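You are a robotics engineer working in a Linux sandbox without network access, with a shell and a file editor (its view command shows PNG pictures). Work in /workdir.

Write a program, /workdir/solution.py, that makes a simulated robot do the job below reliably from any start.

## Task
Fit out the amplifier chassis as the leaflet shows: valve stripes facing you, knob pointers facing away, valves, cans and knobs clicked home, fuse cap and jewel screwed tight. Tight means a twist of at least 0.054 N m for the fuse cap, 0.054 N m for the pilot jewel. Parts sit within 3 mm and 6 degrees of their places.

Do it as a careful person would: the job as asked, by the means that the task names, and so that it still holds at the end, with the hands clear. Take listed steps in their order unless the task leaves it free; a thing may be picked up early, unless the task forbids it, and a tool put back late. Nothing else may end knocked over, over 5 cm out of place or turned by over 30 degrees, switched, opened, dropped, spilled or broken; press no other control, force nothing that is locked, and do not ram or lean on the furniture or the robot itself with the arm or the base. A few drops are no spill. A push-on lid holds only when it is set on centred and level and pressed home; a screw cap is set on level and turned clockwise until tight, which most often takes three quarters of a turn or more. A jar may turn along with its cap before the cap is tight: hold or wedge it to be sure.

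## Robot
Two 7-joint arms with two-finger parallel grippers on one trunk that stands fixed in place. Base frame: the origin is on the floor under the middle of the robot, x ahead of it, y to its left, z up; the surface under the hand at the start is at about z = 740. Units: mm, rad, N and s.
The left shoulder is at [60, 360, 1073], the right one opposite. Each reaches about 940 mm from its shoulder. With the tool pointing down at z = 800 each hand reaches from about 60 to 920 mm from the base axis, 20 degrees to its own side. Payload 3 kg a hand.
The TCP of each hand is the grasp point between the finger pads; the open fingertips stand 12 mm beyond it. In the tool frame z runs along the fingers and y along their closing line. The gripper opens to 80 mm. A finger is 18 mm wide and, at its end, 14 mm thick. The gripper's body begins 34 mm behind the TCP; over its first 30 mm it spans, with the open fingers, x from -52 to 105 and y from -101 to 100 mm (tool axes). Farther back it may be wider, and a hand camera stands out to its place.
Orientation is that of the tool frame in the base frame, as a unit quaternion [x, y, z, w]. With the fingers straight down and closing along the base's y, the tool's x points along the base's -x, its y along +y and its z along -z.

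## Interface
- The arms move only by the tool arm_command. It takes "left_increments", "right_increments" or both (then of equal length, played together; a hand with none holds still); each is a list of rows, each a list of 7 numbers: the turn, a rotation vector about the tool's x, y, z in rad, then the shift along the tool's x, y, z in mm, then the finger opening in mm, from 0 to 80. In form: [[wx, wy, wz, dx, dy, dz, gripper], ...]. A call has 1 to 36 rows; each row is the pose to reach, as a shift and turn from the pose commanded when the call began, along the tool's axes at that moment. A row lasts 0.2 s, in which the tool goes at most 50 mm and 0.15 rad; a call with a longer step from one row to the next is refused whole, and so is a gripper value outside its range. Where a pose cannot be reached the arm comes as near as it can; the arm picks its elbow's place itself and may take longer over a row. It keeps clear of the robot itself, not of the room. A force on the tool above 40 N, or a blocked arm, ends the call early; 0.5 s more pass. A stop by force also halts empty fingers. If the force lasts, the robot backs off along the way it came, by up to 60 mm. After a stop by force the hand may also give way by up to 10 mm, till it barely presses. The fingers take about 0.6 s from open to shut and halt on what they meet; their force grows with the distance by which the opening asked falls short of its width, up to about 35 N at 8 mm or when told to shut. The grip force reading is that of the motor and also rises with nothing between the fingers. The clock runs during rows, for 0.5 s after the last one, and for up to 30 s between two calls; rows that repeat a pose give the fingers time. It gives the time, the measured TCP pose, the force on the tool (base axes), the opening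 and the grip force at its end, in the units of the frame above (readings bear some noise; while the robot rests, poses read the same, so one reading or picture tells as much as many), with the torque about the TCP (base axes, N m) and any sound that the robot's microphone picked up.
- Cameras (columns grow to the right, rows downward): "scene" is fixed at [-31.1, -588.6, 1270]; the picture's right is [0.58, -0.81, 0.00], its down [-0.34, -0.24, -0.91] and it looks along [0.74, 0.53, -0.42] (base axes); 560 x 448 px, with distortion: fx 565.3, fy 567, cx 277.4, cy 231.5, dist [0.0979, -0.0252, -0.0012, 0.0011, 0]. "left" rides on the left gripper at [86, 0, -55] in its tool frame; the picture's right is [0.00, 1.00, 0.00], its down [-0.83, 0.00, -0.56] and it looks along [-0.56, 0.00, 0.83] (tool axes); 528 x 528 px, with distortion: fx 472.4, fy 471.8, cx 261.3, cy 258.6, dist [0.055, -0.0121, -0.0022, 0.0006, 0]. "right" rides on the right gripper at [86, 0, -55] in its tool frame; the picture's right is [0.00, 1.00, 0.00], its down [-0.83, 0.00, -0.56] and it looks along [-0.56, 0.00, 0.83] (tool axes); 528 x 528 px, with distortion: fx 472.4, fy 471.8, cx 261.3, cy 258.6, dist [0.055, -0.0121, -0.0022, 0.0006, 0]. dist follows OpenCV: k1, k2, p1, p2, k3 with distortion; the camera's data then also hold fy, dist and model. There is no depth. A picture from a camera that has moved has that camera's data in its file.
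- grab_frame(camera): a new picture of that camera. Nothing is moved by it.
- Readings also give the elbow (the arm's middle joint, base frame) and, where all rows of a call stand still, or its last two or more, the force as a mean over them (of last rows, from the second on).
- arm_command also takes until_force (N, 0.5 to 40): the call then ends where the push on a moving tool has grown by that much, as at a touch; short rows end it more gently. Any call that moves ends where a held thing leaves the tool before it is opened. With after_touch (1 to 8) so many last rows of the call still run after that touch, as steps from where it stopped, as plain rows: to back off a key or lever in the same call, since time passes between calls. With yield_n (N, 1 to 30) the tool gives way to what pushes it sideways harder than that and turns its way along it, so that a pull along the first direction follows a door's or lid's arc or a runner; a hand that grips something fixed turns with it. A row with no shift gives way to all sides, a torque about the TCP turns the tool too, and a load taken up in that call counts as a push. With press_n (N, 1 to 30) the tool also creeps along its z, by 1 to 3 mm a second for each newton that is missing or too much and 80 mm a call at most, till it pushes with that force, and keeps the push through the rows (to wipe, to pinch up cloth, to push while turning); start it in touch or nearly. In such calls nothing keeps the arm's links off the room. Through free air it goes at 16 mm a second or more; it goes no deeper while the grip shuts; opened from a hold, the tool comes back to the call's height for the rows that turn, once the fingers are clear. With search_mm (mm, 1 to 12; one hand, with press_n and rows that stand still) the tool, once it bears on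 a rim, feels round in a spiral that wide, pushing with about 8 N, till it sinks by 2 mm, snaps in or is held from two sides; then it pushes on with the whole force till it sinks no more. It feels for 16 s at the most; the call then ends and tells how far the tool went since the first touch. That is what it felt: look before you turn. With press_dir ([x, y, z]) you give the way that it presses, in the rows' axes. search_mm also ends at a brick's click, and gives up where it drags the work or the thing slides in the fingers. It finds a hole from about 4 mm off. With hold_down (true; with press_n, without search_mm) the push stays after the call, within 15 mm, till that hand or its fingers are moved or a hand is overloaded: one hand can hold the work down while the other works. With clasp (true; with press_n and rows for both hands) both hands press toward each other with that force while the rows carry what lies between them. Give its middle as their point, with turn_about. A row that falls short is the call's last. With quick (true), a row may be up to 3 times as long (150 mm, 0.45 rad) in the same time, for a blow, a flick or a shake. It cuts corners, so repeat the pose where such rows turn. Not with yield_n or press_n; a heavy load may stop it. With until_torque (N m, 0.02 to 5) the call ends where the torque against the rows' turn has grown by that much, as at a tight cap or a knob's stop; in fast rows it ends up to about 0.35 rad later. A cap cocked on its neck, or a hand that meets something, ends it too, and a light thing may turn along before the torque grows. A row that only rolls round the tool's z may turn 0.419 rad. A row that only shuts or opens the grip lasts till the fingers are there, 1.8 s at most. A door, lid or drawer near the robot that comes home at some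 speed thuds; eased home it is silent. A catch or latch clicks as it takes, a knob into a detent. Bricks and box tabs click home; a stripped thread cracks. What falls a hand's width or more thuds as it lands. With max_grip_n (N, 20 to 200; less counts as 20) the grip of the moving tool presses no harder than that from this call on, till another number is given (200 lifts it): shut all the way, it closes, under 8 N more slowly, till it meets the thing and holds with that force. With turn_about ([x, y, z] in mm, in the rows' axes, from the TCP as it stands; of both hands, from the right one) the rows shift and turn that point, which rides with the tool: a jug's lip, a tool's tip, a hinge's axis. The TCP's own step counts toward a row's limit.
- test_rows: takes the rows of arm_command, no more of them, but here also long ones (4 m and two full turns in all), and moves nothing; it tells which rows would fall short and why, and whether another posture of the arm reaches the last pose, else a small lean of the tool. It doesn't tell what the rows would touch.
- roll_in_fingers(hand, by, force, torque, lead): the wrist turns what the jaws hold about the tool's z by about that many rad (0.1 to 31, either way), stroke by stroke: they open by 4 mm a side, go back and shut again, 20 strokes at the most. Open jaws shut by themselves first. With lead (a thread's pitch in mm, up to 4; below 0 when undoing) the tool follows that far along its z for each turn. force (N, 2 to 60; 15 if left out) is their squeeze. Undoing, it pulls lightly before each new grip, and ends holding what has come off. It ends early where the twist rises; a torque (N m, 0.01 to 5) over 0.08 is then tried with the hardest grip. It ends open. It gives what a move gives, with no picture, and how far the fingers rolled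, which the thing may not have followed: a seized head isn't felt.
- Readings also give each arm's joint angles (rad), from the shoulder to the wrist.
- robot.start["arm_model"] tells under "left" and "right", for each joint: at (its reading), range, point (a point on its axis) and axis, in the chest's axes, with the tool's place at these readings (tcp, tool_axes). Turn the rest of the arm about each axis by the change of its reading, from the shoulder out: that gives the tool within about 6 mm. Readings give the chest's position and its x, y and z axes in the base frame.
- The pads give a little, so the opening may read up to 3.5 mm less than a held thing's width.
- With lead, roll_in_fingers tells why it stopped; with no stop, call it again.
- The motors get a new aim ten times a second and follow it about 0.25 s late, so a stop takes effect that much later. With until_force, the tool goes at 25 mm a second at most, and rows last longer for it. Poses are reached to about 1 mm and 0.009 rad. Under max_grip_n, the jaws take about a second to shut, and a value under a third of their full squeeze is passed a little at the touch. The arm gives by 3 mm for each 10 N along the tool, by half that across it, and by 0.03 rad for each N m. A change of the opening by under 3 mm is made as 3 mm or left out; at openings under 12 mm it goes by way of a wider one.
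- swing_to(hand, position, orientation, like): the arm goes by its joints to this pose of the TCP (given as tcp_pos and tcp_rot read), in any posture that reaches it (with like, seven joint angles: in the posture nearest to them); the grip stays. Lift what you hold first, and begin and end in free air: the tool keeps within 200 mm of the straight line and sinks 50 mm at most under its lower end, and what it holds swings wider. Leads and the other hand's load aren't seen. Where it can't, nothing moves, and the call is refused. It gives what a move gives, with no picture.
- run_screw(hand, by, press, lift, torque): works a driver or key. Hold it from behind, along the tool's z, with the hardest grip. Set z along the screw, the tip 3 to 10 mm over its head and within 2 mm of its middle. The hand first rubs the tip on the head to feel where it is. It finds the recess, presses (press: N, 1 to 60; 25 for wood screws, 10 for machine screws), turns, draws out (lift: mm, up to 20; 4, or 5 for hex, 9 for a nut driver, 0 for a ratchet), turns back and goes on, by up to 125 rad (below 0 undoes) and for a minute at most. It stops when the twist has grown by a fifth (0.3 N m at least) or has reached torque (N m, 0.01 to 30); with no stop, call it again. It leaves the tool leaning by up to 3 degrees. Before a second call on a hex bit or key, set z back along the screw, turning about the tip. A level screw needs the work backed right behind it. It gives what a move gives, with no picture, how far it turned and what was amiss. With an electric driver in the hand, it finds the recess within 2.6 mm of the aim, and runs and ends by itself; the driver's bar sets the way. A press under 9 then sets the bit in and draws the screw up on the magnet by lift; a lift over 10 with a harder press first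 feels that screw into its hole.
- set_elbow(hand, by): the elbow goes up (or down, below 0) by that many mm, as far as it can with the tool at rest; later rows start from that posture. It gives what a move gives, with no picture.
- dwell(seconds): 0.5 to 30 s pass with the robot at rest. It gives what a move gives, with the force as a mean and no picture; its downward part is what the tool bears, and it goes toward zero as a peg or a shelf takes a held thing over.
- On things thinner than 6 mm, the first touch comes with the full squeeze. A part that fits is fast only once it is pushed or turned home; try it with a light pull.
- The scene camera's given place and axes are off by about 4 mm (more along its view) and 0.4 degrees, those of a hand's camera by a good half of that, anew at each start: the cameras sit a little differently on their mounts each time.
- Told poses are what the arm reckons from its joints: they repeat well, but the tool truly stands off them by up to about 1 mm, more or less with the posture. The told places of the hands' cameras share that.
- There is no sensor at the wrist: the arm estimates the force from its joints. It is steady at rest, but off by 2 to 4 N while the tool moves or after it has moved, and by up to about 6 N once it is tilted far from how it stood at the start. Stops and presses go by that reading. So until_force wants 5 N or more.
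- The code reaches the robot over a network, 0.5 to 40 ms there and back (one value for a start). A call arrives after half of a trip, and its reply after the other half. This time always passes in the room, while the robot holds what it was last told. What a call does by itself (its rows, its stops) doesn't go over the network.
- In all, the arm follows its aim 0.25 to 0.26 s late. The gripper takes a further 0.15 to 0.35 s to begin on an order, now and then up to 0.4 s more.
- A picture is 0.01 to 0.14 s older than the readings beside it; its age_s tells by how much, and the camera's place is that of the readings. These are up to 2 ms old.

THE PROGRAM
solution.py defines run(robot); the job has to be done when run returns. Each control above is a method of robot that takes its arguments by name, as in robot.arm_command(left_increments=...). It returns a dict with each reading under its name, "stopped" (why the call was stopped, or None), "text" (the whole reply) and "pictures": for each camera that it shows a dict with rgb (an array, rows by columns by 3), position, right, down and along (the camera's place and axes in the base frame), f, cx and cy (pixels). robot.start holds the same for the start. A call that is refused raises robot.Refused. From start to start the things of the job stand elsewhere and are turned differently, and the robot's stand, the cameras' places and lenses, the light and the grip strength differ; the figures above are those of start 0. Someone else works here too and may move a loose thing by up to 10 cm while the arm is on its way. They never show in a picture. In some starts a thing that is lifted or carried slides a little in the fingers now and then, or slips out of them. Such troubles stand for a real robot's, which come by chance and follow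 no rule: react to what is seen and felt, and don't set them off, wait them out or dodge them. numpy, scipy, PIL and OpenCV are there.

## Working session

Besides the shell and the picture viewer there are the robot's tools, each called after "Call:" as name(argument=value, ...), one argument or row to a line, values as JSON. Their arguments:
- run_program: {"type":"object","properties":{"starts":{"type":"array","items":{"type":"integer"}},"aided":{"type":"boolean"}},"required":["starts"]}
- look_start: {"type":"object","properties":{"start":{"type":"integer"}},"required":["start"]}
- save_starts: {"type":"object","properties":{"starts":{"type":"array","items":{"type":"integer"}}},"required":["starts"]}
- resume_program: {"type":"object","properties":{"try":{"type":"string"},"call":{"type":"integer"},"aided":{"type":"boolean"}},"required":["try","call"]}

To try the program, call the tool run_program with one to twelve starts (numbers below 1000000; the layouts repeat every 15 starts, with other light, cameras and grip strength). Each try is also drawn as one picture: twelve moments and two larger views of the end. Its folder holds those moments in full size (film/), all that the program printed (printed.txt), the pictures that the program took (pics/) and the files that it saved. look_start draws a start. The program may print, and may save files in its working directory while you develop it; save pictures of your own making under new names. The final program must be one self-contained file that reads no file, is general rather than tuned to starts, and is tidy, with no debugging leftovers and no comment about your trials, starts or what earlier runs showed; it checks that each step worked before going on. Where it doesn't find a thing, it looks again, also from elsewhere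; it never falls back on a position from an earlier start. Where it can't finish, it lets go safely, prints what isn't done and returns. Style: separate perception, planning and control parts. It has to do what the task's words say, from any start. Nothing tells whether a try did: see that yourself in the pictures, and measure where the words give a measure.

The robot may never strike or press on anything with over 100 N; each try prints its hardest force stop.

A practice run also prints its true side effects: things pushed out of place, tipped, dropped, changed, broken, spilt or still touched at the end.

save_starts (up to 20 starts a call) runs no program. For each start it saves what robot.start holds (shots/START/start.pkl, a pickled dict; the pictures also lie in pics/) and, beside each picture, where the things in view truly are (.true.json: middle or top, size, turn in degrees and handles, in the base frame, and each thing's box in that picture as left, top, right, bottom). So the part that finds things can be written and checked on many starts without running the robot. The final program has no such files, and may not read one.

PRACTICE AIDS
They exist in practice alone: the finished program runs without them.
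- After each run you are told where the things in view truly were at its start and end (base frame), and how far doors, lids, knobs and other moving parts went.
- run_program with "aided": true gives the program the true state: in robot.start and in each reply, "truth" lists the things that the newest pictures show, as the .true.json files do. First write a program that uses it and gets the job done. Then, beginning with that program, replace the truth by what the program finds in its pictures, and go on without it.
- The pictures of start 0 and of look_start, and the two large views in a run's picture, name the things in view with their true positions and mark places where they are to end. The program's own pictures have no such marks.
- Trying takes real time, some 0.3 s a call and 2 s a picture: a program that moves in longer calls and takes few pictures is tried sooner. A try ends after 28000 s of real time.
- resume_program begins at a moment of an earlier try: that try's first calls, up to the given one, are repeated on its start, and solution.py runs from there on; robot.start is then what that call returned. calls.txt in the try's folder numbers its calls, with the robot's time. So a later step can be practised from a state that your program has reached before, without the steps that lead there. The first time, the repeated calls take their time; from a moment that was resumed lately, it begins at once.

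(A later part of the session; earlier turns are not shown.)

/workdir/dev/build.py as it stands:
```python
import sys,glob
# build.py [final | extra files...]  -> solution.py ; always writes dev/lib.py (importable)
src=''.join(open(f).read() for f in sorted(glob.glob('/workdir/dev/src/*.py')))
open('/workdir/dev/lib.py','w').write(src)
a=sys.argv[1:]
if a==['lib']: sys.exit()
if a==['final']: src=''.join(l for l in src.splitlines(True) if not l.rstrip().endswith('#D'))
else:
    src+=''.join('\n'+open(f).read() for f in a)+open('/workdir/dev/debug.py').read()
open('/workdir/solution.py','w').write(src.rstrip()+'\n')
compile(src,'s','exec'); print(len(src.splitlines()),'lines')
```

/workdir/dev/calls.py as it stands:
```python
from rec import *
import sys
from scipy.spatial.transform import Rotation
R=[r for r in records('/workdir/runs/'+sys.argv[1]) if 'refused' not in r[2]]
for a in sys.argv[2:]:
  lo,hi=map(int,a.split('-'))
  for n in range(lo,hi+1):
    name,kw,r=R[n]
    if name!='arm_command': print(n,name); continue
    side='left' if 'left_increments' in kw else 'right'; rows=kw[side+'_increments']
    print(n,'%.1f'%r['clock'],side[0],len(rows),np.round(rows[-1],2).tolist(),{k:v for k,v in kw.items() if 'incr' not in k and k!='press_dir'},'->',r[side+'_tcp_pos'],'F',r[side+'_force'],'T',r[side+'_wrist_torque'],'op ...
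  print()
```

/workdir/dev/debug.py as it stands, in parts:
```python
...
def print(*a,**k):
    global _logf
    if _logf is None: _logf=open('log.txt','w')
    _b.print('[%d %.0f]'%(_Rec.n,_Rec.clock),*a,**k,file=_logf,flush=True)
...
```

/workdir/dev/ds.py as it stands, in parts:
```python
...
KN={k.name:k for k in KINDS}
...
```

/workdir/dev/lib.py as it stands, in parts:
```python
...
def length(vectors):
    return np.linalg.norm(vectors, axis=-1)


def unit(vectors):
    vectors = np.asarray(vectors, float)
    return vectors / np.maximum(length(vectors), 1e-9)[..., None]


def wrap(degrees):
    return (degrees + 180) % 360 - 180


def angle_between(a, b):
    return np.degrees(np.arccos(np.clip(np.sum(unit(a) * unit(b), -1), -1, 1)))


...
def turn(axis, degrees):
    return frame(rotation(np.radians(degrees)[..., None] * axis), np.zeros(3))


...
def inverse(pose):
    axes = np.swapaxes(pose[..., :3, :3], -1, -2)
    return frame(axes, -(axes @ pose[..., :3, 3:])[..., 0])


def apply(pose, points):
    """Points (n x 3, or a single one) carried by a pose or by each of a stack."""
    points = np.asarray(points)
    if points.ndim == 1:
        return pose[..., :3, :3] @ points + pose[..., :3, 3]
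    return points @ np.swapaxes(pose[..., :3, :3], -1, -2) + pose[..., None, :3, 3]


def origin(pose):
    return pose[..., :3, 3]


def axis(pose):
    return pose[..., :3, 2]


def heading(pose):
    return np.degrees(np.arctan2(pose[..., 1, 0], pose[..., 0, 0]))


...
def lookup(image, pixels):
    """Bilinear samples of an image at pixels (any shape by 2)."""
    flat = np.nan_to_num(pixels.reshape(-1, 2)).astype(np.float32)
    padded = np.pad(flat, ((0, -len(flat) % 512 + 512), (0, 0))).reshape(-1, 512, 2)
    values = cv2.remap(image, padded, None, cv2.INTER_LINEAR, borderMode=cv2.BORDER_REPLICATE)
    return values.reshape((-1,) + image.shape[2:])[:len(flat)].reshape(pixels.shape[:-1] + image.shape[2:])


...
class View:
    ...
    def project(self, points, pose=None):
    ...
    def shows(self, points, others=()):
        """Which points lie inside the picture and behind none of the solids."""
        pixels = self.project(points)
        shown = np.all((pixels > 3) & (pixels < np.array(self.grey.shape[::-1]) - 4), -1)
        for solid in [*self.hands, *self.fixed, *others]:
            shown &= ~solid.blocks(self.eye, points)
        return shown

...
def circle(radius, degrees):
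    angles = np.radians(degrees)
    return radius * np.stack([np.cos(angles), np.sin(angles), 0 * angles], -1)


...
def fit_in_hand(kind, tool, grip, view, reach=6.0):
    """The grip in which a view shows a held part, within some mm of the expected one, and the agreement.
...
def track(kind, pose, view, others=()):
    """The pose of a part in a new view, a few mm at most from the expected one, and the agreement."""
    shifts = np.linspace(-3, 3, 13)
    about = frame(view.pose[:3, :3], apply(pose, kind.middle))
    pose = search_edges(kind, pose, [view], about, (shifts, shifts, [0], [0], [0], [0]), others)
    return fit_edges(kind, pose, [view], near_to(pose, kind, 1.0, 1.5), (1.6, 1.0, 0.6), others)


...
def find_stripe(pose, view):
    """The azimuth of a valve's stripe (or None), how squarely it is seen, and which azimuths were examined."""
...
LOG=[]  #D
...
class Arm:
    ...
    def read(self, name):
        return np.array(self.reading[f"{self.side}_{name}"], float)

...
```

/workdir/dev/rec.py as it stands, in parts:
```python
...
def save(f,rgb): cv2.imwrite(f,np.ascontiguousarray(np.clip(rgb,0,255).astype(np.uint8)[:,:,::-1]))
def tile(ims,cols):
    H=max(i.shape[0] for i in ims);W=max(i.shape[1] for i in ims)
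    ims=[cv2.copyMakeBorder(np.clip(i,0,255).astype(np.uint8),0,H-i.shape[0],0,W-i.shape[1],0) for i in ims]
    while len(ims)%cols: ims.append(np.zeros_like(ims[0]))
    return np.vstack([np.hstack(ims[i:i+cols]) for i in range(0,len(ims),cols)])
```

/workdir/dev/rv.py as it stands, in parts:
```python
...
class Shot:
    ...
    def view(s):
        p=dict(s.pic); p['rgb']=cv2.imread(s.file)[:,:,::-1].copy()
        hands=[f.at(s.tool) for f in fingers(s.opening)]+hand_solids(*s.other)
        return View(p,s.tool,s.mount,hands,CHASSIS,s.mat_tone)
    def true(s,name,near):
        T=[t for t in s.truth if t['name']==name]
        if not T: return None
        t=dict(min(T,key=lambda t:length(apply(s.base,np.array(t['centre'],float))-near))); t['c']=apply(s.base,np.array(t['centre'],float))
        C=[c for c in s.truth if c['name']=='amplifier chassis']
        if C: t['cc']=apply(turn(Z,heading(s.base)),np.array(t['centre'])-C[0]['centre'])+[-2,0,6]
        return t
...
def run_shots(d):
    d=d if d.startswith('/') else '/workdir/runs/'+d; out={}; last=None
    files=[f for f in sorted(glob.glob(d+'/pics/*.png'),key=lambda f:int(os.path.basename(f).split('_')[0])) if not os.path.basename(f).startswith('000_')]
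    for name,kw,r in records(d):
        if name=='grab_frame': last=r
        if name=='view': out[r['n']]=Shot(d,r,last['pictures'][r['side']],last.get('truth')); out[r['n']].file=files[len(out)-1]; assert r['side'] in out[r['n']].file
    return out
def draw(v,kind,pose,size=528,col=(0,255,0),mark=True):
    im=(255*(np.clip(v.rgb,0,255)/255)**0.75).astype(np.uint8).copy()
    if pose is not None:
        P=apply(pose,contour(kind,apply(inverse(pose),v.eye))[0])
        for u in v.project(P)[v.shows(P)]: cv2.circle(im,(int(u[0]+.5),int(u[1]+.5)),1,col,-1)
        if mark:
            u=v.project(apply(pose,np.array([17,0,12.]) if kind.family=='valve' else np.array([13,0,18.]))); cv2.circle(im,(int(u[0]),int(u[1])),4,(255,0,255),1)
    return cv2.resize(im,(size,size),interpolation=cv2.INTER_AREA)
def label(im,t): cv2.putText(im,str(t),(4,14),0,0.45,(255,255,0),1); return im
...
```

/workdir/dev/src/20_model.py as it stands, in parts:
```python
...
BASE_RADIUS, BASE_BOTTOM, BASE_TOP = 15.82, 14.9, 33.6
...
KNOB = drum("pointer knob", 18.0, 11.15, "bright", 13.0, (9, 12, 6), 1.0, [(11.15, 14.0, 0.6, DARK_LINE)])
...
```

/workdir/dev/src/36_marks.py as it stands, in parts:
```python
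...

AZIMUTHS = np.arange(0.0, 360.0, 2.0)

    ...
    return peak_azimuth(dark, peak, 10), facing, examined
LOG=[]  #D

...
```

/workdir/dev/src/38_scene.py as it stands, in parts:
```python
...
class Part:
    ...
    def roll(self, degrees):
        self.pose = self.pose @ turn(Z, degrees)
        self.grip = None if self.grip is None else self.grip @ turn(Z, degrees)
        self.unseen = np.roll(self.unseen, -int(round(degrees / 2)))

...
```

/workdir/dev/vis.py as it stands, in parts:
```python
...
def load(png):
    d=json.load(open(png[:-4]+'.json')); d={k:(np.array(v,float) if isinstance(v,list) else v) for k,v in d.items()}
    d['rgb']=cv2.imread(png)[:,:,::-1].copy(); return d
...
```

```bash
cd /workdir/dev && rm -f ../tmp/m.png; python3 -c "
from rv import *
print([n for n in run_shots('011_start5') if 883<n<925])"; python3 rv.py 528 3 011_start5 889 891 894 902 904 907; python3 calls.py 011_start5 895-900
```

```text
[885, 887, 889, 891, 894, 902, 904, 907, 915, 917, 920]
895 1405.5 l 1 [-0.0, 0.01, 0.0, 0.03, 0.39, 13.24, 46.0] {} -> [526.5, 529.7, 805.3] F [1.4, 0.8, 0.0] T [0.1, 0.26, -0.05] op 45.9  
896 1406.2 l 1 [-0.0, 0.0, -0.0, 0.18, 0.68, -0.25, 46.0] {} -> [525.5, 530.1, 806.3] F [1.9, 0.1, -1.6] T [0.02, 0.35, -0.09] op 45.9  
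897 1407.0 l 1 [0.01, -0.01, 0.0, -0.18, -0.39, 0.69, 46.0] {} -> [525.3, 530.0, 805.3] F [3.0, 0.8, -1.2] T [-0.13, 0.36, -0.05] op 45.9  
898 1408.8 l 8 [-0.0, 0.0, -0.0, 0.05, -0.39, 37.68, 46.0] {'until_force': 9} -> [523.8, 524.5, 783.1] F [1.2, 1.5, -0.4] T [-0.08, 0.21, -0.02] op 45.9 stopped in row 7 (left ha 
899 1409.8 l 3 [0.0, 0.0, -0.0, 0.39, 0.66, 14.8, 46.0] {'until_force': 9} -> [523.6, 524.5, 783.1] F [0.8, 1.7, 0.4] T [-0.02, 0.17, -0.1] op 46.2 stopped in row 3 (left ha 
900 1410.9 l 3 [0.0, 0.0, -0.0, 0.09, 0.53, -35.23, 46.0] {} -> [527.5, 532.7, 817.0] F [2.1, -0.9, -1.9] T [0.09, 0.3, -0.09] op 45.9  
```

View /workdir/tmp/m.png

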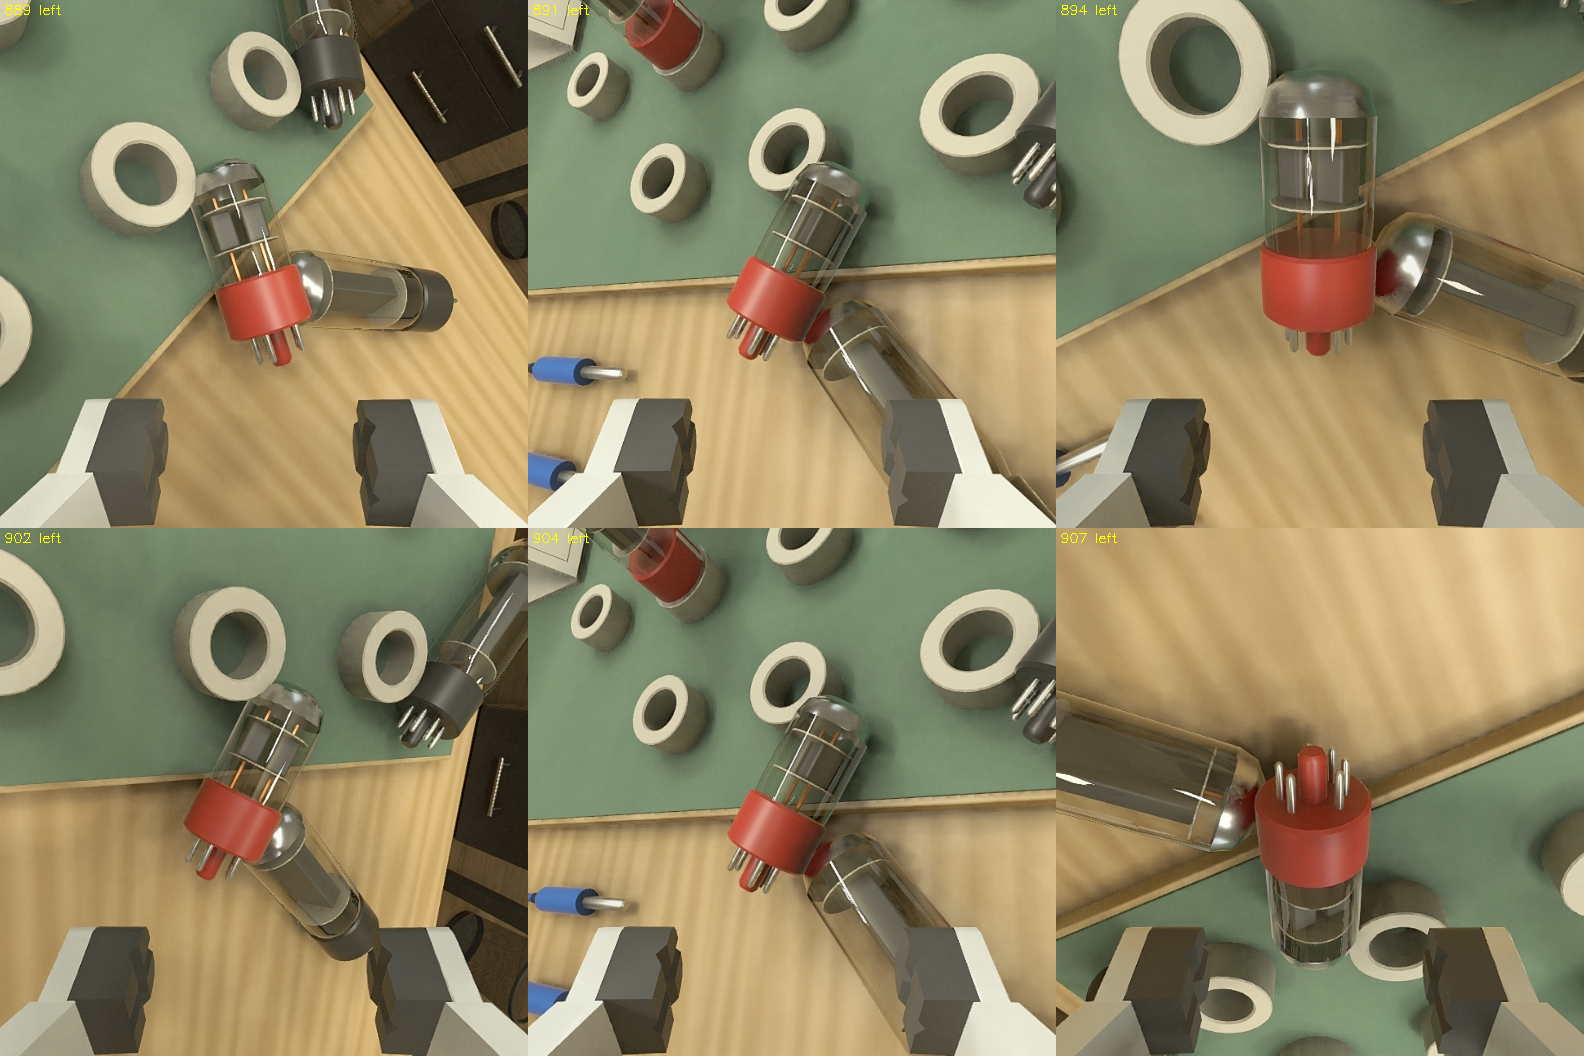

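```bash
cd /workdir/dev && grep -n "=====\|GAVE\|SEATED\|loose" ../runs/011_start5/log.txt | cut -c1-400 | head -30; python3 -c "
from rv import *
S=run_shots('011_start5')
for n in (885,889,894): print(n,[(k[:5],apply(p,KN[k].middle).round().tolist()) for k,p in S[n].loose if 'valve' in k])
print([(t['name'][:5],apply(S[894].base,np.array(t['centre'],float)).round().tolist()) for t in S[894].truth])
"
```

```text
3:[48 80] loose [('screc', -139, -177), ('screc', 199, -275), ('preav', -76, 375), ('powev', 195, 279), ('powev', 76, 363), ('powev', -146, 324), ('preav', 42, 253), ('rectv', -147, 211), ('powev', -11, 441), ('piloj', 31, -274), ('fusec', -29, -362), ('poink', -40, -284), ('poink', 175, -353), ('poink', -140, -394), ('poink', -187, -318), ('mainf', 30, -245)]
4:[48 80] ===== power valve at (62, 84)
104:[155 316] GAVE UP power valve at (62, 84)
107:[166 338] ===== power valve at (62, 28)
377:[598 872] GAVE UP power valve at (62, 28)
379:[599 876] ===== power valve at (62, -28)
417:[662 1007] SEATED power valve at (62, -28) agree 0.54 off [0.1 0.2 0.8] tilt 1.2 yaw 0.3
419:[662 1007] ===== power valve at (62, -84)
543:[838 1253] GAVE UP power valve at (62, -84)
545:[838 1253] ===== rectifier valve at (-10, -56)
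573:[883 1349] SEATED rectifier valve at (-10, -56) agree 0.49 off [-0.4 -0.1  0. ] tilt 0.1 yaw 0.1
575:[883 1349] ===== preamp valve at (-10, 140)
642:[1033 1699] SEATED preamp valve at (-10, 140) agree 0.53 off [-1.2 -0.1  0.8] tilt 0.7 yaw -0.9
644:[1033 1699] ===== preamp valve at (-10, 60)
704:[1164 2021] SEATED preamp valve at (-10, 60) agree 0.51 off [-0.8  0.2  0.1] tilt 0.6 yaw 0.2
706:[1164 2021] ===== screening can at (-10, 140)
732:[1214 2152] SEATED screening can at (-10, 140) agree 0.51 off [0.  0.7 0.2] tilt 0.1 yaw -0.0
734:[1214 2152] ===== screening can at (-10, 60)
762:[1269 2249] SEATED screening can at (-10, 60) agree 0.48 off [-0.6  0.5  0.1] tilt 0.3 yaw -0.0
764:[1269 2249] ===== mains fuse at (-10, -150)
795:[1284 2280] GAVE UP mains fuse at (-10, -150)
797:[1284 2280] ===== pilot jewel at (-72, -150)
885 [('pream', [-77.0, 376.0, -38.0]), ('pream', [43.0, 254.0, -13.0])]
889 [('pream', [43.0, 254.0, -13.0]), ('pream', [-36.0, 378.0, -39.0]), ('power', [-145.0, 325.0, -36.0])]
894 [('pream', [43.0, 254.0, -13.0]), ('power', [-145.0, 325.0, -36.0]), ('pream', [-36.0, 378.0, -38.0])]
[('ampli', [-1.0, 0.0, 6.0]), ('mains', [31.0, -245.0, -37.0]), ('power', [-147.0, 325.0, -37.0]), ('power', [62.0, -28.0, 53.0]), ('power', [-101.0, -608.0, -46.0]), ('power', [-81.0, 437.0, -49.0]), ('pream', [-36.0, 379.0, -38.0]), ('pream', [43.0, 255.0, -12.0]), ('recti', [-10.0, -55.0, 45.0]), ('scree', [200.0, -275.0, -33.0]), ('scree', [-140.0, -176.0, -33.0]), ('point', [-141.0, -394.0, -56.0]), ('point', [-41.0, -283.0, -44.0]), ('point', [175.0, -353.0, -44.0]), ('point', [-189.0, -317.0, -56.0]), ('fuse ', [-30.0, -361.0, -41.0])]
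```

```bash
cd /workdir/dev && rm -f ../tmp/m.png; python3 -c "
from rv import *
print([n for n in run_shots('011_start9') if 785<n<815])"; grep -n "^\[\(79\|80\|81\)[0-9] " ../runs/011_start9/log.txt | cut -c1-200; python3 - <<'E'
from rv import *
S=run_shots('011_start9'); ns=[n for n in S if 785<n<812][-4:]
save('/workdir/tmp/m.png',tile([label(draw(S[n].view(),None,None,400),n) for n in ns],4))
E
```

```text
[792, 795, 797, 800, 805, 809, 810]
454:[792 1330] SEATED rectifier valve at (-10, -56) agree 0.49 off [-0.4 -0.2  0.4] tilt 0.4 yaw -0.7
455:[792 1330]    mine rectifier [ -9.6 -55.6  45.4] ax [0.0, 0.01, 1.0] mk 179 | err [ 1.  -0.5  0.5] true yaw -90.0 tilt 0 my tilt 0
456:[792 1330] ===== preamp valve at (-10, 140)
457:[797 1347]    mine preamp [153.7 405.9 -49.5] ax [-1.0, -0.08, -0.04] mk ?4 | err [-0.  -1.  -0.4] true yaw -75.0 tilt 94 my tilt 92
458:[797 1347] PICK ('left', 's32 p-75 r10', np.float64(46.0), 'cost 6.5 effort 2.2')
459:[800 1359] track agree 0.61 colour 0.44 moved [ 0.2 -0.3 -0.2]
460:[802 1362] descent short 0.6
461:[803 1364] take left preamp valve opening 31.5
462:[805 1366] grip left agree 0.43 moved [ 6.8  0.  -1.4] 6.6 deg s27 p-68 r10
463:[805 1366]    mine preamp [146.9 404.8  19.4] ax [-1.0, -0.06, 0.07] mk ?-176 | err [-5.5 -0.5 -1. ] true yaw -71.0 tilt 94 my tilt 86
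464:[805 1366] visits [('s24 p180 r90', np.float64(2.2)), ('s24 p180 r-90', np.float64(2.2))]
465:[809 1378] grip left agree 0.44 moved [ 2.4 -0.1 -1.3] 0.9 deg s24 p-69 r10
466:[809 1378]    mine preamp [-111.4  -77.5  145.2] ax [0.0, 0.5, -0.87] mk ?-79 | err [-0.4  3.1 -8.3] true yaw -102.0 tilt 157 my tilt 150
467:[810 1378] guest s24 p180 r90 agree 0.38 moved [-2.   2.   2.2]
468:[810 1378] visits []
469:[811 1379] preamp valve at (-10, 140): the hands cannot meet at the preamp valve
470:[811 1379] visits []
471:[812 1379] preamp valve at (-10, 140): the hands cannot meet at the preamp valve
472:[812 1379] visits []
473:[813 1380] preamp valve at (-10, 140): the hands cannot meet at the preamp valve
474:[813 1380] visits []
475:[814 1381] preamp valve at (-10, 140): the hands cannot meet at the preamp valve
476:[814 1381] visits []
477:[815 1382] preamp valve at (-10, 140): the hands cannot meet at the preamp valve
478:[815 1382] visits []
479:[816 1382] preamp valve at (-10, 140): the hands cannot meet at the preamp valve
480:[816 1382] visits []
481:[817 1383] preamp valve at (-10, 140): the hands cannot meet at the preamp valve
482:[817 1383] visits []
483:[818 1384] preamp valve at (-10, 140): the hands cannot meet at the preamp valve
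484:[818 1384] visits []
485:[819 1384] preamp valve at (-10, 140): the hands cannot meet at the preamp valve
486:[819 1384] visits []
```

View /workdir/tmp/m.png

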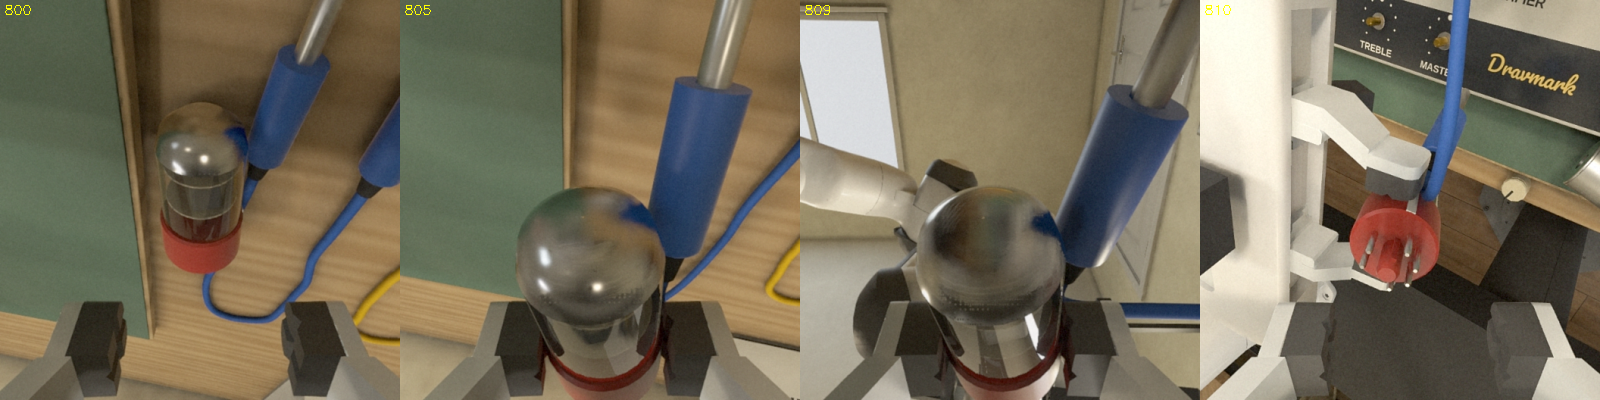

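```bash
cd /workdir/runs && for s in 0 5 9; do echo == $s; grep -n "left the\|thud" 011_start$s/log.txt | cut -c1-200; grep -c "take " 011_start$s/log.txt; grep "^.*\] grip" 011_start$s/log.txt | awk '{for(i=1;i<=NF;i++) if($i=="deg" && $(i-1)>8) print}' | cut -c1-150 | head -12; done
```

```text
== 0
28
== 5
388:[615 937]    >> arm_command ['heard: thud']
560:[855 1303]    >> arm_command ['heard: thud']
23
[633 964] grip right agree 0.35 moved [-3.4 -0.  -2. ] 8.2 deg s85 p-8 r-0
== 9
232:[422 707]    >> arm_command ['heard: thud']
437:[761 1288]    >> arm_command ['heard: thud']
521:[853 1445]    >> arm_command ['stopped in row 6 (left hand): the held thing left the tool; the commanded pose is now the measured one']
522:[853 1445] preamp valve at (-10, 60): the preamp valve left the left hand
37
```

```bash
cd /workdir/runs && (sed -n 380,392p 011_start5/log.txt; echo; sed -n 552,563p 011_start5/log.txt; echo; sed -n 225,236p 011_start9/log.txt; echo; sed -n 430,440p 011_start9/log.txt; echo; sed -n 512,524p 011_start9/log.txt) | cut -c1-190; tail -30 011_start9/printed.txt | cut -c1-300
```

```text
[604 915]    mine power [ 76.2 363.8 -36.9] ax [-0.0, 1.0, -0.01] mk ?-90 | err [-0.1  0.9  0.3] true yaw 179.0 tilt 91 my tilt 90
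[604 915] PICK ('left', 's52 p-105 r0', np.float64(47.0), 'cost 2.6 effort 1.1')
[607 928] track agree 0.57 colour 0.35 moved [ 0.   0.3 -0.3]
[611 932] descent short 0.6
[612 934] take left power valve opening 31.6
[614 936] grip left agree 0.52 moved [-0.2 -0.   2.1] 3.6 deg s52 p-101 r0
[614 936]    mine power [ 75.4 364.4  30.5] ax [0.01, 1.0, 0.05] mk ?89 | err [-0.5  0.2 -2.8] true yaw 179.0 tilt 91 my tilt 87
[614 936] visits [('s87 p0 r0', np.float64(1.1)), ('s87 p0 r-12', np.float64(1.1)), ('s87 p0 r12', np.float64(1.1))]
[615 937]    >> arm_command ['heard: thud']
[618 948] grip left agree 0.52 moved [ 1.  -0.1 -1.6] 0.9 deg s51 p-102 r0
[618 948]    mine power [-109.4  -52.6   93.4] ax [-0.01, -0.44, 0.9] mk ?-90 | err [ 0.3 -1.5  1.1] true yaw 20.0 tilt 30 my tilt 26
[619 948] guest s87 p0 r0 agree 0.45 moved [-0.3  0.8  1.1]
[619 948] visits [('s87 p0 r0', np.float64(1.1)), ('s87 p0 r-12', np.float64(1.1)), ('s87 p0 r12', np.float64(1.1))]

[844 1282]    mine rectifier [-148.1  211.1  -36.5] ax [0.83, 0.55, -0.0] mk ?124 | err [0.  0.5 0.7] true yaw 123.0 tilt 92 my tilt 90
[844 1282] PICK ('right', 's18 p-120 r-34', np.float64(47.0), 'cost 2.9 effort 1.1')
[847 1294] track agree 0.50 colour 0.60 moved [-0.8 -0.8 -0.3]
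[851 1298] descent short 0.7
[852 1300] take right rectifier valve opening 30.8
[854 1302] grip right agree 0.55 moved [-0.9 -0.1  1.7] 3.1 deg s18 p-123 r-34
[854 1302]    mine rectifier [-149.8  210.4   31.9] ax [0.83, 0.55, -0.06] mk ?132 | err [-0.7  0.9 -1.9] true yaw 122.0 tilt 92 my tilt 93
[854 1302] visits [('s71 p0 r0', np.float64(1.1)), ('s71 p0 r-12', np.float64(1.1)), ('s71 p0 r12', np.float64(1.1))]
[855 1303]    >> arm_command ['heard: thud']
[859 1317] grip right agree 0.59 moved [-0.3  0.1  0.3] 0.4 deg s18 p-123 r-20
[859 1317]    mine rectifier [-110.5  -62.3  109.6] ax [-0.0, 1.0, 0.05] mk ?172 | err [-0.7  0.3 -3.2] true yaw -178.0 tilt 85 my tilt 87
[860 1317] guest s71 p0 r0 agree 0.47 moved [0.2 1.3 2.2]

[414 658]    mine power [-108.4  -81.3  107.5] ax [-0.03, -0.71, 0.7] mk -91 | err [0.2 0.6 1.6] true yaw -3.0 tilt 48 my tilt 46
[415 658] guest s24 p90 r0 agree 0.37 moved [-0.2  0.  -0.9]
[415 658] GAVE UP power valve at (62, 28)
[416 662] there is no room to set the power valve down
[416 662] ===== power valve at (62, -28)
[420 690]    mine power [-146.2   78.4  -36.5] ax [-0.59, -0.81, -0.0] mk ?52 | err [ 5.3 -3.6  0.7] true yaw -30.0 tilt 90 my tilt 90
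[420 690] PICK ('right', 's87 p90 r-170', np.float64(47.0), 'cost 4.1 effort 2.1')
[422 707]    >> arm_command ['heard: thud']
[423 707] track agree 0.28 colour -0.10 moved [ 2.5 -1.3  0.1]
[423 707] power valve at (62, -28): the power valve has been moved
[427 725]    mine power [-136.    72.2  -36.7] ax [-0.52, -0.85, -0.0] mk ?-31 | err [ 0.6 -1.8  0.4] true yaw -31.0 tilt 90 my tilt 90
[427 725] PICK ('right', 's94 p75 r162', np.float64(47.0), 'cost 4.8 effort 2.1')

[752 1266] PICK ('left', 's18 p90 r45', np.float64(42.0), 'cost 4.2 effort 1.1')
[755 1280] track agree 0.53 colour 0.46 moved [-0.9 -0.  -0.4]
[757 1283] descent short 0.9
[758 1284] take left rectifier valve opening 30.6
[760 1286] grip left agree 0.59 moved [-2.  -0.   0.3] 2.1 deg s16 p88 r45
[760 1286]    mine rectifier [-33.1 287.5  32.2] ax [1.0, -0.01, 0.01] mk 90 | err [ 1.6 -0.9 -1.3] true yaw -92.0 tilt 90 my tilt 89
[760 1286] visits [('s71 p0 r12', np.float64(1.1)), ('s71 p0 r30', np.float64(1.1)), ('s71 p0 r0', np.float64(1.1))]
[761 1288]    >> arm_command ['heard: thud']
[764 1296] grip left agree 0.66 moved [ 0.2 -0.  -0.1] 0.3 deg s16 p88 r45
[764 1296]    mine rectifier [-109.5  -86.5  111.5] ax [-0.0, -0.93, 0.36] mk 20 | err [-0.6 -2.   0. ] true yaw 161.0 tilt 70 my tilt 69
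[765 1296] guest s71 p0 r12 agree 0.52 moved [-0.   0.1  0.2]

[832 1394] GAVE UP preamp valve at (-10, 140)
[835 1404] grip left agree 0.50 moved [ 1.3  0.1 -1.1] 1.9 deg s22 p-67 r-16
[835 1404]    mine preamp [158.9 342.1  -2.2] ax [-0.5, 0.87, 0.04] mk ?-157 | err [-3.5  8.9 -0.7] true yaw -114.0 tilt 97 my tilt 88
[841 1414] ===== preamp valve at (-10, 60)
[845 1428]    mine preamp [158.8 327.5 -37.2] ax [-0.5, 0.86, -0.04] mk 31 | err [ 1.2 -0.3  0.9] true yaw 21.0 tilt 92 my tilt 92
[845 1428] PICK ('left', 's31 p-105 r103', np.float64(46.0), 'cost 2.7 effort 1.1')
[848 1438] track agree 0.55 colour 0.57 moved [-0.8 -0.1 -1.1]
[851 1442] descent short 0.9
[852 1443] take left preamp valve opening 30.6
[853 1445]    >> arm_command ['stopped in row 6 (left hand): the held thing left the tool; the commanded pose is now the measured one']
[853 1445] preamp valve at (-10, 60): the preamp valve left the left hand
[857 1455]    mine preamp [ 83.9 234.2 -37.3] ax [0.19, -0.98, -0.04] mk ?101 | err [ 0.3 -1.7  0.8] true yaw 1.0 tilt 92 my tilt 92
[857 1455] PICK ('left', 's58 p-105 r-10', np.float64(41.0), 'cost 7.2 effort 2.1')
GAVE UP power valve at (62, 28)
GAVE UP power valve at (62, -84)
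GAVE UP preamp valve at (-10, 140)
GAVE UP preamp valve at (-10, 60)
GAVE UP screening can at (-10, 60)
GAVE UP pilot jewel at (-72, -150)
GAVE UP fuse cap at (-10, -150)
GAVE UP pointer knob at (-72, 155)
```

```bash
cd /workdir/dev && cat t_hand.py | head -50; cat ds.py | head -40
```

```text
from rv import *
import sys,collections
def cls(k,grip):
    g=inverse(grip); p=angle_between(-axis(g),Z); s=apply(g,Z*3)[2]
    return 'crown' if p<35 else 'side+' if (p<115 and g[2,0]<0) else 'side-' if p<115 else 'foot'
def cases(runs,step=1):
    for run in runs:
        for n,s in list(run_shots(run).items())[::step]:
            if s.held and s.held[0][0]==s.side:
                k=KN[s.held[0][1]]; grip=s.held[0][2]; t=s.true(k.name,apply(s.tool@grip,k.middle))
                if t is not None and length(t['c']-apply(s.tool@grip,k.middle))<20: yield run,n,s,k,grip,t
if __name__=='__main__':
    runs=[os.path.basename(d) for a in sys.argv[1].split(',') for d in sorted(glob.glob('../runs/'+a+'*'))]
    only=sys.argv[2].split(',') if len(sys.argv)>2 else None
    out=collections.defaultdict(list)
    for run,n,s,k,grip,t in cases(runs):
        key=k.name.split()[0][:5]+k.name.split()[-1][0]+' '+cls(k,grip)
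        if only and not any(o in key for o in only): continue
        v=s.view(); g,a=fit_in_hand(k,s.tool,grip,v); P=s.tool@g
        e=s.tool[:3,:3].T@(apply(P,k.middle)-t['c']); tl=angle_between(axis(P),Z); tl=min(tl,180-tl) if t['tilt']<=90 and tl>95 else tl
        out[key].append((*e,tl-t['tilt'],a,n,int(run.split('start')[1])))
    for key,L in sorted(out.items()):
        L=np.array(L); bad=L[np.argsort(-length(L[:,:3]-np.median(L[:,:3],0)))[:4]]
        print('%-13s n%3d'%(key,len(L)),'mean',L[:,:4].mean(0).round(1),'sd',L[:,:4].std(0).round(2),'agree %.2f'%L[:,4].mean(),'worst',[(int(b[6]),int(b[5]),round(length(b[:3]),1)) for b in bad])
from lib import *; from rec import *
def dataset(st):
    d=pickle.load(open(f'/workdir/tmp/set{st}.pkl','rb')); C=np.eye(4); V=[]
    for t in d['truth']: t['c']=apply(inverse(d['left']['C']),np.array(t['centre']))
    for side in ('right','left'):
        fix=C@inverse(d[side]['C'])
        for s in d[side]['shots']:
            T=fix@s['tool']
            v=View(s['pic'],T,d[side]['mount'],[f.at(T) for f in fingers(80)],CHASSIS); v.side=side; v.close=origin(T)[2]<150; v.file=s['file']
            V.append(v)
    return C,V,d['truth']
def ortho(v,C,x0,x1,y0,y1,z,step=1,img=None):
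    xs=np.arange(x1,x0,-step);ys=np.arange(y1,y0,-step)
    P=apply(C,np.stack(grid(xs,ys,[z]),-1)).reshape(len(xs),len(ys),3)
    return lookup(v.rgb if img is None else img,v.project(P)),v.shows(P),P
def mosaic(V,C,z=-37,step=1,box=(-260,260,-480,560)):
    best=None
    for v in V:
        im,ok,P=ortho(v,C,*box,z,step); d=np.where(ok,length(P[...,:2]-v.eye[:2]),1e4)
        if best is None: best=np.full(d.shape,1e3); out=np.zeros_like(im)
        m=d<best; out[m]=im[m]; best[m]=d[m]
    return out
KN={k.name:k for k in KINDS}
def overlay(v,kind,pose,size=200,half=None,col=(0,255,0)):
    c=v.project(apply(pose,kind.middle)); h=(half or kind.length/2+12)*v.focal[0]/length(apply(pose,kind.middle)-v.eye); sc=size/2/h
    M=np.array([[sc,0,size/2-sc*c[0]],[0,sc,size/2-sc*c[1]]])
    im=cv2.warpAffine((255*(np.clip(np.float32(v.rgb),0,255)/255)**0.7).astype(np.uint8),M,(size,size),flags=cv2.INTER_CUBIC)
    P=apply(pose,contour(kind,apply(inverse(pose),v.eye))[0]); ok=v.shows(P)
    for u,o in zip(v.project(P)@M[:,:2].T+M[:,2],ok):
        if o and 0<=u[0]<size-1 and 0<=u[1]<size-1: im[int(u[1]+.5),int(u[0]+.5)]=col
    u=v.project(apply(pose,Z*kind.length))@M[:,:2].T+M[:,2]; cv2.circle(im,(int(u[0]),int(u[1])),3,(255,0,255),1)
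    return im
def bestview(V,p): return min(V,key=lambda v:length(v.eye[:2]-p[:2])+1e3*(~v.shows(p+circle(25,np.arange(0,360,90)))).sum())
COUNTS={POWER:4,RECTIFIER:1,PREAMP:2,CAN:2,KNOB:4,CAP:1,JEWEL:1,FUSE:1}
def colours_of(V):
    for side in ('left','right'):
        vs=[v for v in V if v.side==side]
        if vs:
            t=measure_mat_tone(vs)
            for v in vs: v.mat_tone=t
```

```bash
cd /workdir/dev && python3 build.py lib && cat > t_strip.py <<'E'
from rv import *
import sys
out=[]
H=np.linspace(BASE_BOTTOM-2,BASE_TOP+2,24)
for run in sys.argv[1:]:
    for n,s in run_shots(run).items():
        items=[]
        v=None
        if s.held and 'valve' in s.held[0][1]:
            k=KN[s.held[0][1]]; tool=s.held[0][3]
            if length(apply(tool@s.held[0][2],k.middle)-origin(s.tool@s.mount))<260:
                v=s.view(); g,a=fit_in_hand(k,tool,s.held[0][2],v); items.append((k,tool@g,a,'own' if s.held[0][0]==s.side else 'guest'))
        elif not s.held:
            for name,p in s.loose:
                if 'valve' in name and length(apply(p,KN[name].middle)-origin(s.tool@s.mount))<230:
                    v=v or s.view()
                    if v.shows(apply(p,Z*24)[None])[0]:
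                        P,a=track(KN[name],p,v); items.append((KN[name],P,a,'loose'))
        for k,P,a,how in items:
            if a>0.25: out.append((run,n,k.name,P,a,how))
pickle.dump(out,open('../tmp/strips_%s.pkl'%sys.argv[1],'wb')); print(len(out))
E
export OMP_NUM_THREADS=1; (python3 t_strip.py 011_start0 011_start5 &  python3 t_strip.py 011_start9; wait)
```

```text
193
525
```

```bash
cd /workdir/dev && cat > t_strip2.py <<'E'
from rv import *
import sys,lib
H=np.linspace(BASE_BOTTOM-2,BASE_TOP+2,24)
def items():
    return [i for f in sorted(glob.glob('../tmp/strips_*.pkl')) for i in pickle.load(open(f,'rb'))]
def strip(v,P):
    e=apply(inverse(P),v.eye); b=np.degrees(np.arctan2(e[1],e[0])); A=b+np.arange(-90,90)
    pts=apply(P,(circle(BASE_RADIUS,A)+H[::-1,None,None]*Z).reshape(-1,3)).reshape(24,180,3)
    im=lookup(v.rgb,v.project(pts)); im=255*(im/255)**0.7; im[~v.shows(pts)]=(0,0,120)
    return im.astype(np.uint8),b
if __name__=='__main__':
    R=[]
    for j,(run,n,name,P,a,how) in enumerate(items()):
        v=run_shots(run)[n].view(); im,b=strip(v,P); lib.LOG.clear()
        az,q,ex=find_stripe(P,v); sc,at,fa=lib.LOG[-1][:3]
        im=np.r_[im,np.zeros((12,180,3),np.uint8)]; x=int(wrap(at-b)+90)
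        cv2.line(im,(x,24),(x,28),(0,255,0) if az is not None else (255,0,0),2)
        cv2.putText(im,'%d %.2f %s'%(j,sc,how[0]),(0 if x>90 else 100,34),0,0.33,(255,255,0),1)
        R.append((sc,np.pad(im,((0,1),(0,3),(0,0))),j,az is not None))
    R.sort(key=lambda r:-r[0]); pickle.dump(R,open('../tmp/stripR.pkl','wb'))
    print(len(R),sum(r[3] for r in R),np.histogram([r[0] for r in R],np.arange(-0.1,2,0.1))[0])
E
export OMP_NUM_THREADS=1; python3 t_strip2.py; rm -f ../tmp/m.png; python3 - <<'E'
from rv import *
R=pickle.load(open('../tmp/stripR.pkl','rb')); R=[r for r in R if r[0]>0.15]; print(len(R))
R=R[::max(len(R)//208,1)+ (len(R)>260)]
save('../tmp/m.png',tile([r[1] for r in R[:240]],8))
E
```

```text
718 386 [  0 125  42  62  77  62  35  74  94  47  13  27  16   9  18  16   1   0   0   0]
571
```

View /workdir/tmp/m.png

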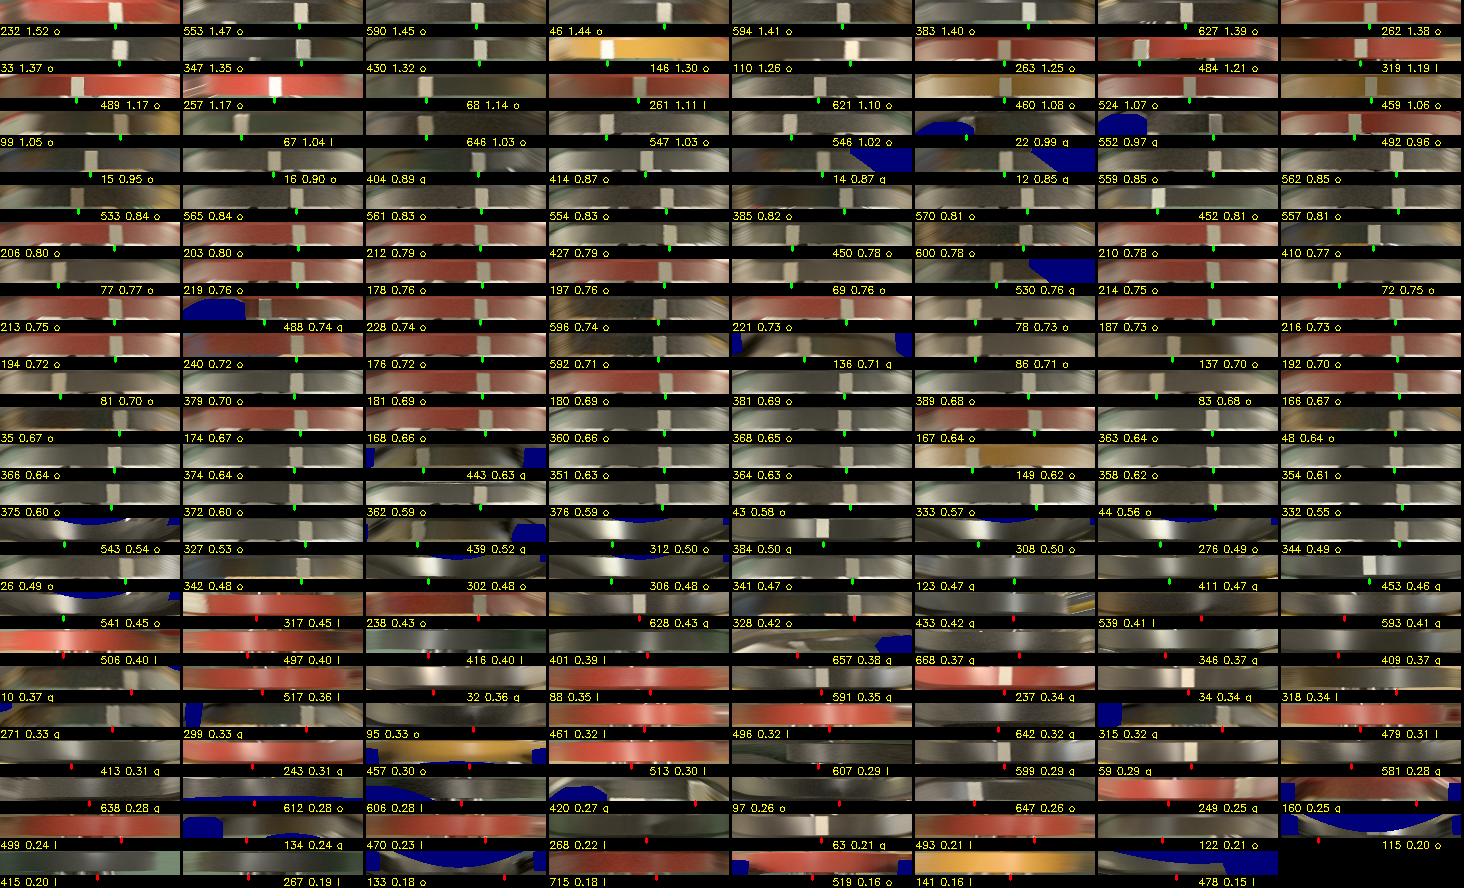

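```bash
cd /workdir/dev && python3 - <<'E'
import re
p='src/36_marks.py'; s=open(p).read()
a=s.index('AZIMUTHS = np.arange'); b=s.index('LOG=[]  #D')
s=s[:a]+'''AZIMUTHS = np.arange(360.0)
STRIPE_RADIUS = 16.2


def bump_middle(profile, peak, half_width):
    """The middle of the bump that a profile over AZIMUTHS has round an index."""
    near = np.arange(-half_width, half_width + 1)
    bump = profile[(peak + near) % len(profile)]
    bump = np.maximum(bump - (bump.max() + max(bump[0], bump[-1])) / 2, 0) + 1e-9
    return peak + (near @ bump) / bump.sum()


def find_stripe(pose, view):
    """The azimuth of a valve's stripe (or None), how squarely it is seen, and which azimuths were examined.

    The stripe is told from a glint by its two sharp edges."""
    heights = np.linspace(BASE_BOTTOM + 3.5, BASE_TOP - 3.5, 9)
    points = apply(pose, (circle(STRIPE_RADIUS, AZIMUTHS) + heights[:, None, None] * Z).reshape(-1, 3)).reshape(9, -1, 3)
    sight = unit(apply(inverse(pose), view.eye) - circle(STRIPE_RADIUS, AZIMUTHS) - Z * heights[4])
    across = np.hypot(sight[:, 0], sight[:, 1])
    facing = np.sum(sight * circle(1, AZIMUTHS), 1) / across * (across > 0.25)
    shown = view.shows(points) & (facing > 0.15)
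    examined = ndimage.minimum_filter1d((shown.sum(0) >= 4).astype(int), 25, mode="wrap") * (facing > 0.4) > 0
    white = np.log(lookup(view.rgb[..., 2], view.project(points)) + 12)
    shown = ndimage.minimum_filter1d(shown.astype(int), 5, axis=1, mode="wrap")
    rise = np.sum((np.roll(white, -2, 1) - np.roll(white, 2, 1)) * shown, 0) / np.maximum(shown.sum(0), 1)
    sharp = rise - (np.roll(rise, 4) + np.roll(rise, -4)) / 2
    opens, shuts = (ndimage.maximum_filter1d(np.minimum(sign * rise, sign * sharp), 3, mode="wrap") for sign in (1, -1))
    merit = np.minimum(np.roll(opens, 6), np.roll(shuts, -6)) * examined
    peak = int(round(bump_middle(merit, merit.argmax(), 5))) % len(AZIMUTHS)
    LOG.append((merit.max(), peak, facing[peak]))  #D
    if merit.max() < 0.2:
        return None, 0.0, examined
    return wrap((bump_middle(rise, peak - 6, 5) + bump_middle(-rise, peak + 6, 5)) / 2), facing[peak], examined


def find_pointer(pose, view):
    """The azimuth of a knob's pointer (or None), how squarely it is seen, and which azimuths were examined."""
    radii = np.linspace(3.5, 9.0, 8)
    points = apply(pose, (circle(1, AZIMUTHS) * radii[:, None, None] + Z * KNOB.length).reshape(-1, 3)).reshape(8, -1, 3)
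    facing = axis(pose) @ unit(view.eye - points[0, 0])
    shown = view.shows(points) & (facing > 0.3)
    examined = shown.sum(0) >= 4
    if not examined.any():
        return None, 0.0, examined
    grey = lookup(view.grey, view.project(points))
    dark = np.sum((np.median(grey[shown]) - grey) * shown, 0) / np.maximum(shown.sum(0), 1) * examined
    merit = dark - np.maximum(np.roll(dark, 20), np.roll(dark, -20))
    LOG.append((merit.max(), merit.argmax(), facing))  #D
    if merit.max() < 0.2:
        return None, 0.0, examined
    return wrap(bump_middle(dark, merit.argmax(), 20)), facing, examined
'''+s[b:]
open(p,'w').write(s)
p='src/38_scene.py'; s=open(p).read()
s=s.replace("-int(round(degrees / 2))","-int(round(degrees))"); open(p,'w').write(s)
E
python3 build.py lib; export OMP_NUM_THREADS=1; sed -i 's/np.arange(-0.1,2,0.1)/np.arange(0,1,0.04)/' t_strip2.py; python3 t_strip2.py; rm -f ../tmp/m.png; python3 - <<'E'
from rv import *
R=pickle.load(open('../tmp/stripR.pkl','rb')); R=[r for r in R if 0.06<r[0]<0.42]; print(len(R))
save('../tmp/m.png',tile([r[1] for r in R[:200]],8))
E
```

```text
718 396 [140 156  19   7   0   0   2   1   0   3   0  10  10   4   7  13  18  17  20  36  62  29  13   5]
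109
```

View /workdir/tmp/m.png

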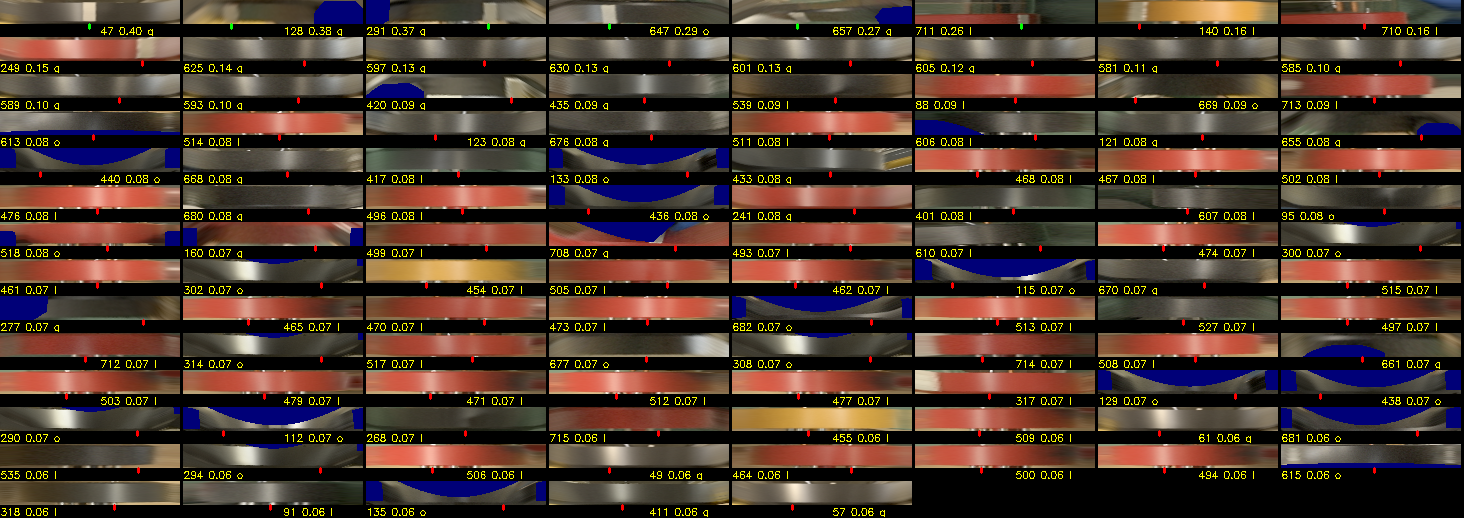

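```bash
cd /workdir/dev && sed -i 's/if merit.max() < 0.2:\n        return None, 0.0, examined\n    return wrap((bump/X/' src/36_marks.py && python3 - <<'E'
p='src/36_marks.py'; s=open(p).read()
s=s.replace("""    if merit.max() < 0.2:
        return None, 0.0, examined
    return wrap((bump""","""    if merit.max() < 0.24:
        return None, 0.0, examined
    return wrap((bump"""); open(p,'w').write(s)
E
python3 build.py lib; cat > t_strip3.py <<'E'
from t_strip2 import *
rows=[]
for run,n,name,P,a,how in items():
    s=run_shots(run)[n]; k=KN[name]
    if angle_between(axis(P),Z)>25 or how!='own': continue
    t=s.true(name,apply(P,k.middle))
    if t is None or length(t['c']-apply(P,k.middle))>10: continue
    v=s.view(); e=apply(inverse(P),v.eye); b=np.degrees(np.arctan2(e[1],e[0])); r=[]
    for R in (15.8,16.2,16.6,17.0):
        lib.STRIPE_RADIUS=R
        az=find_stripe(P,v)[0]
        if az is None: break
        Q=inverse(s.base)@P@turn(Z,az); r.append(wrap(heading(Q@turn(Z,90))-t['yaw']))
    else: rows.append((wrap(az-b),*r,int(run[-1]),s.side=='left'))
rows=np.array(rows); np.set_printoptions(precision=2,suppress=True)
for lo in range(-50,50,10):
    m=(rows[:,0]>=lo)&(rows[:,0]<lo+10)
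    if m.any(): print(lo,m.sum(),np.median(rows[m,1:5],0),rows[m,2].std().round(2))
for st in (0,5,9):
  for l in (0,1):
    m=(rows[:,5]==st)&(rows[:,6]==l)
    if m.any(): print(st,l,m.sum(),np.median(rows[m,1:5],0),rows[m,2].std().round(2))
E
OMP_NUM_THREADS=1 python3 t_strip3.py
```

```text
-50 1 [-1.92  0.28  2.32  4.07] 0.0
-30 37 [-1.21 -0.06  1.04  2.05] 0.32
-20 7 [-0.5   0.04  0.45  0.87] 0.47
-10 7 [0.05 0.06 0.1  0.13] 0.31
0 5 [-0.14 -0.18 -0.19 -0.17] 0.17
10 11 [ 1.02  0.3  -0.38 -0.98] 0.3
20 155 [ 1.12  0.22 -0.62 -1.41] 0.32
30 2 [ 1.55  0.21 -1.05 -2.23] 0.22
0 0 87 [ 1.02  0.13 -0.59 -1.38] 0.33
0 1 35 [-0.83  0.07  0.66  1.66] 0.47
5 0 53 [ 1.09  0.2  -0.56 -1.29] 0.3
5 1 18 [-0.33  0.15  0.77  1.64] 0.3
9 0 31 [ 0.82  0.04 -0.38 -0.98] 0.3
9 1 1 [-0.5  -0.1   0.36  0.69] 0.0
```

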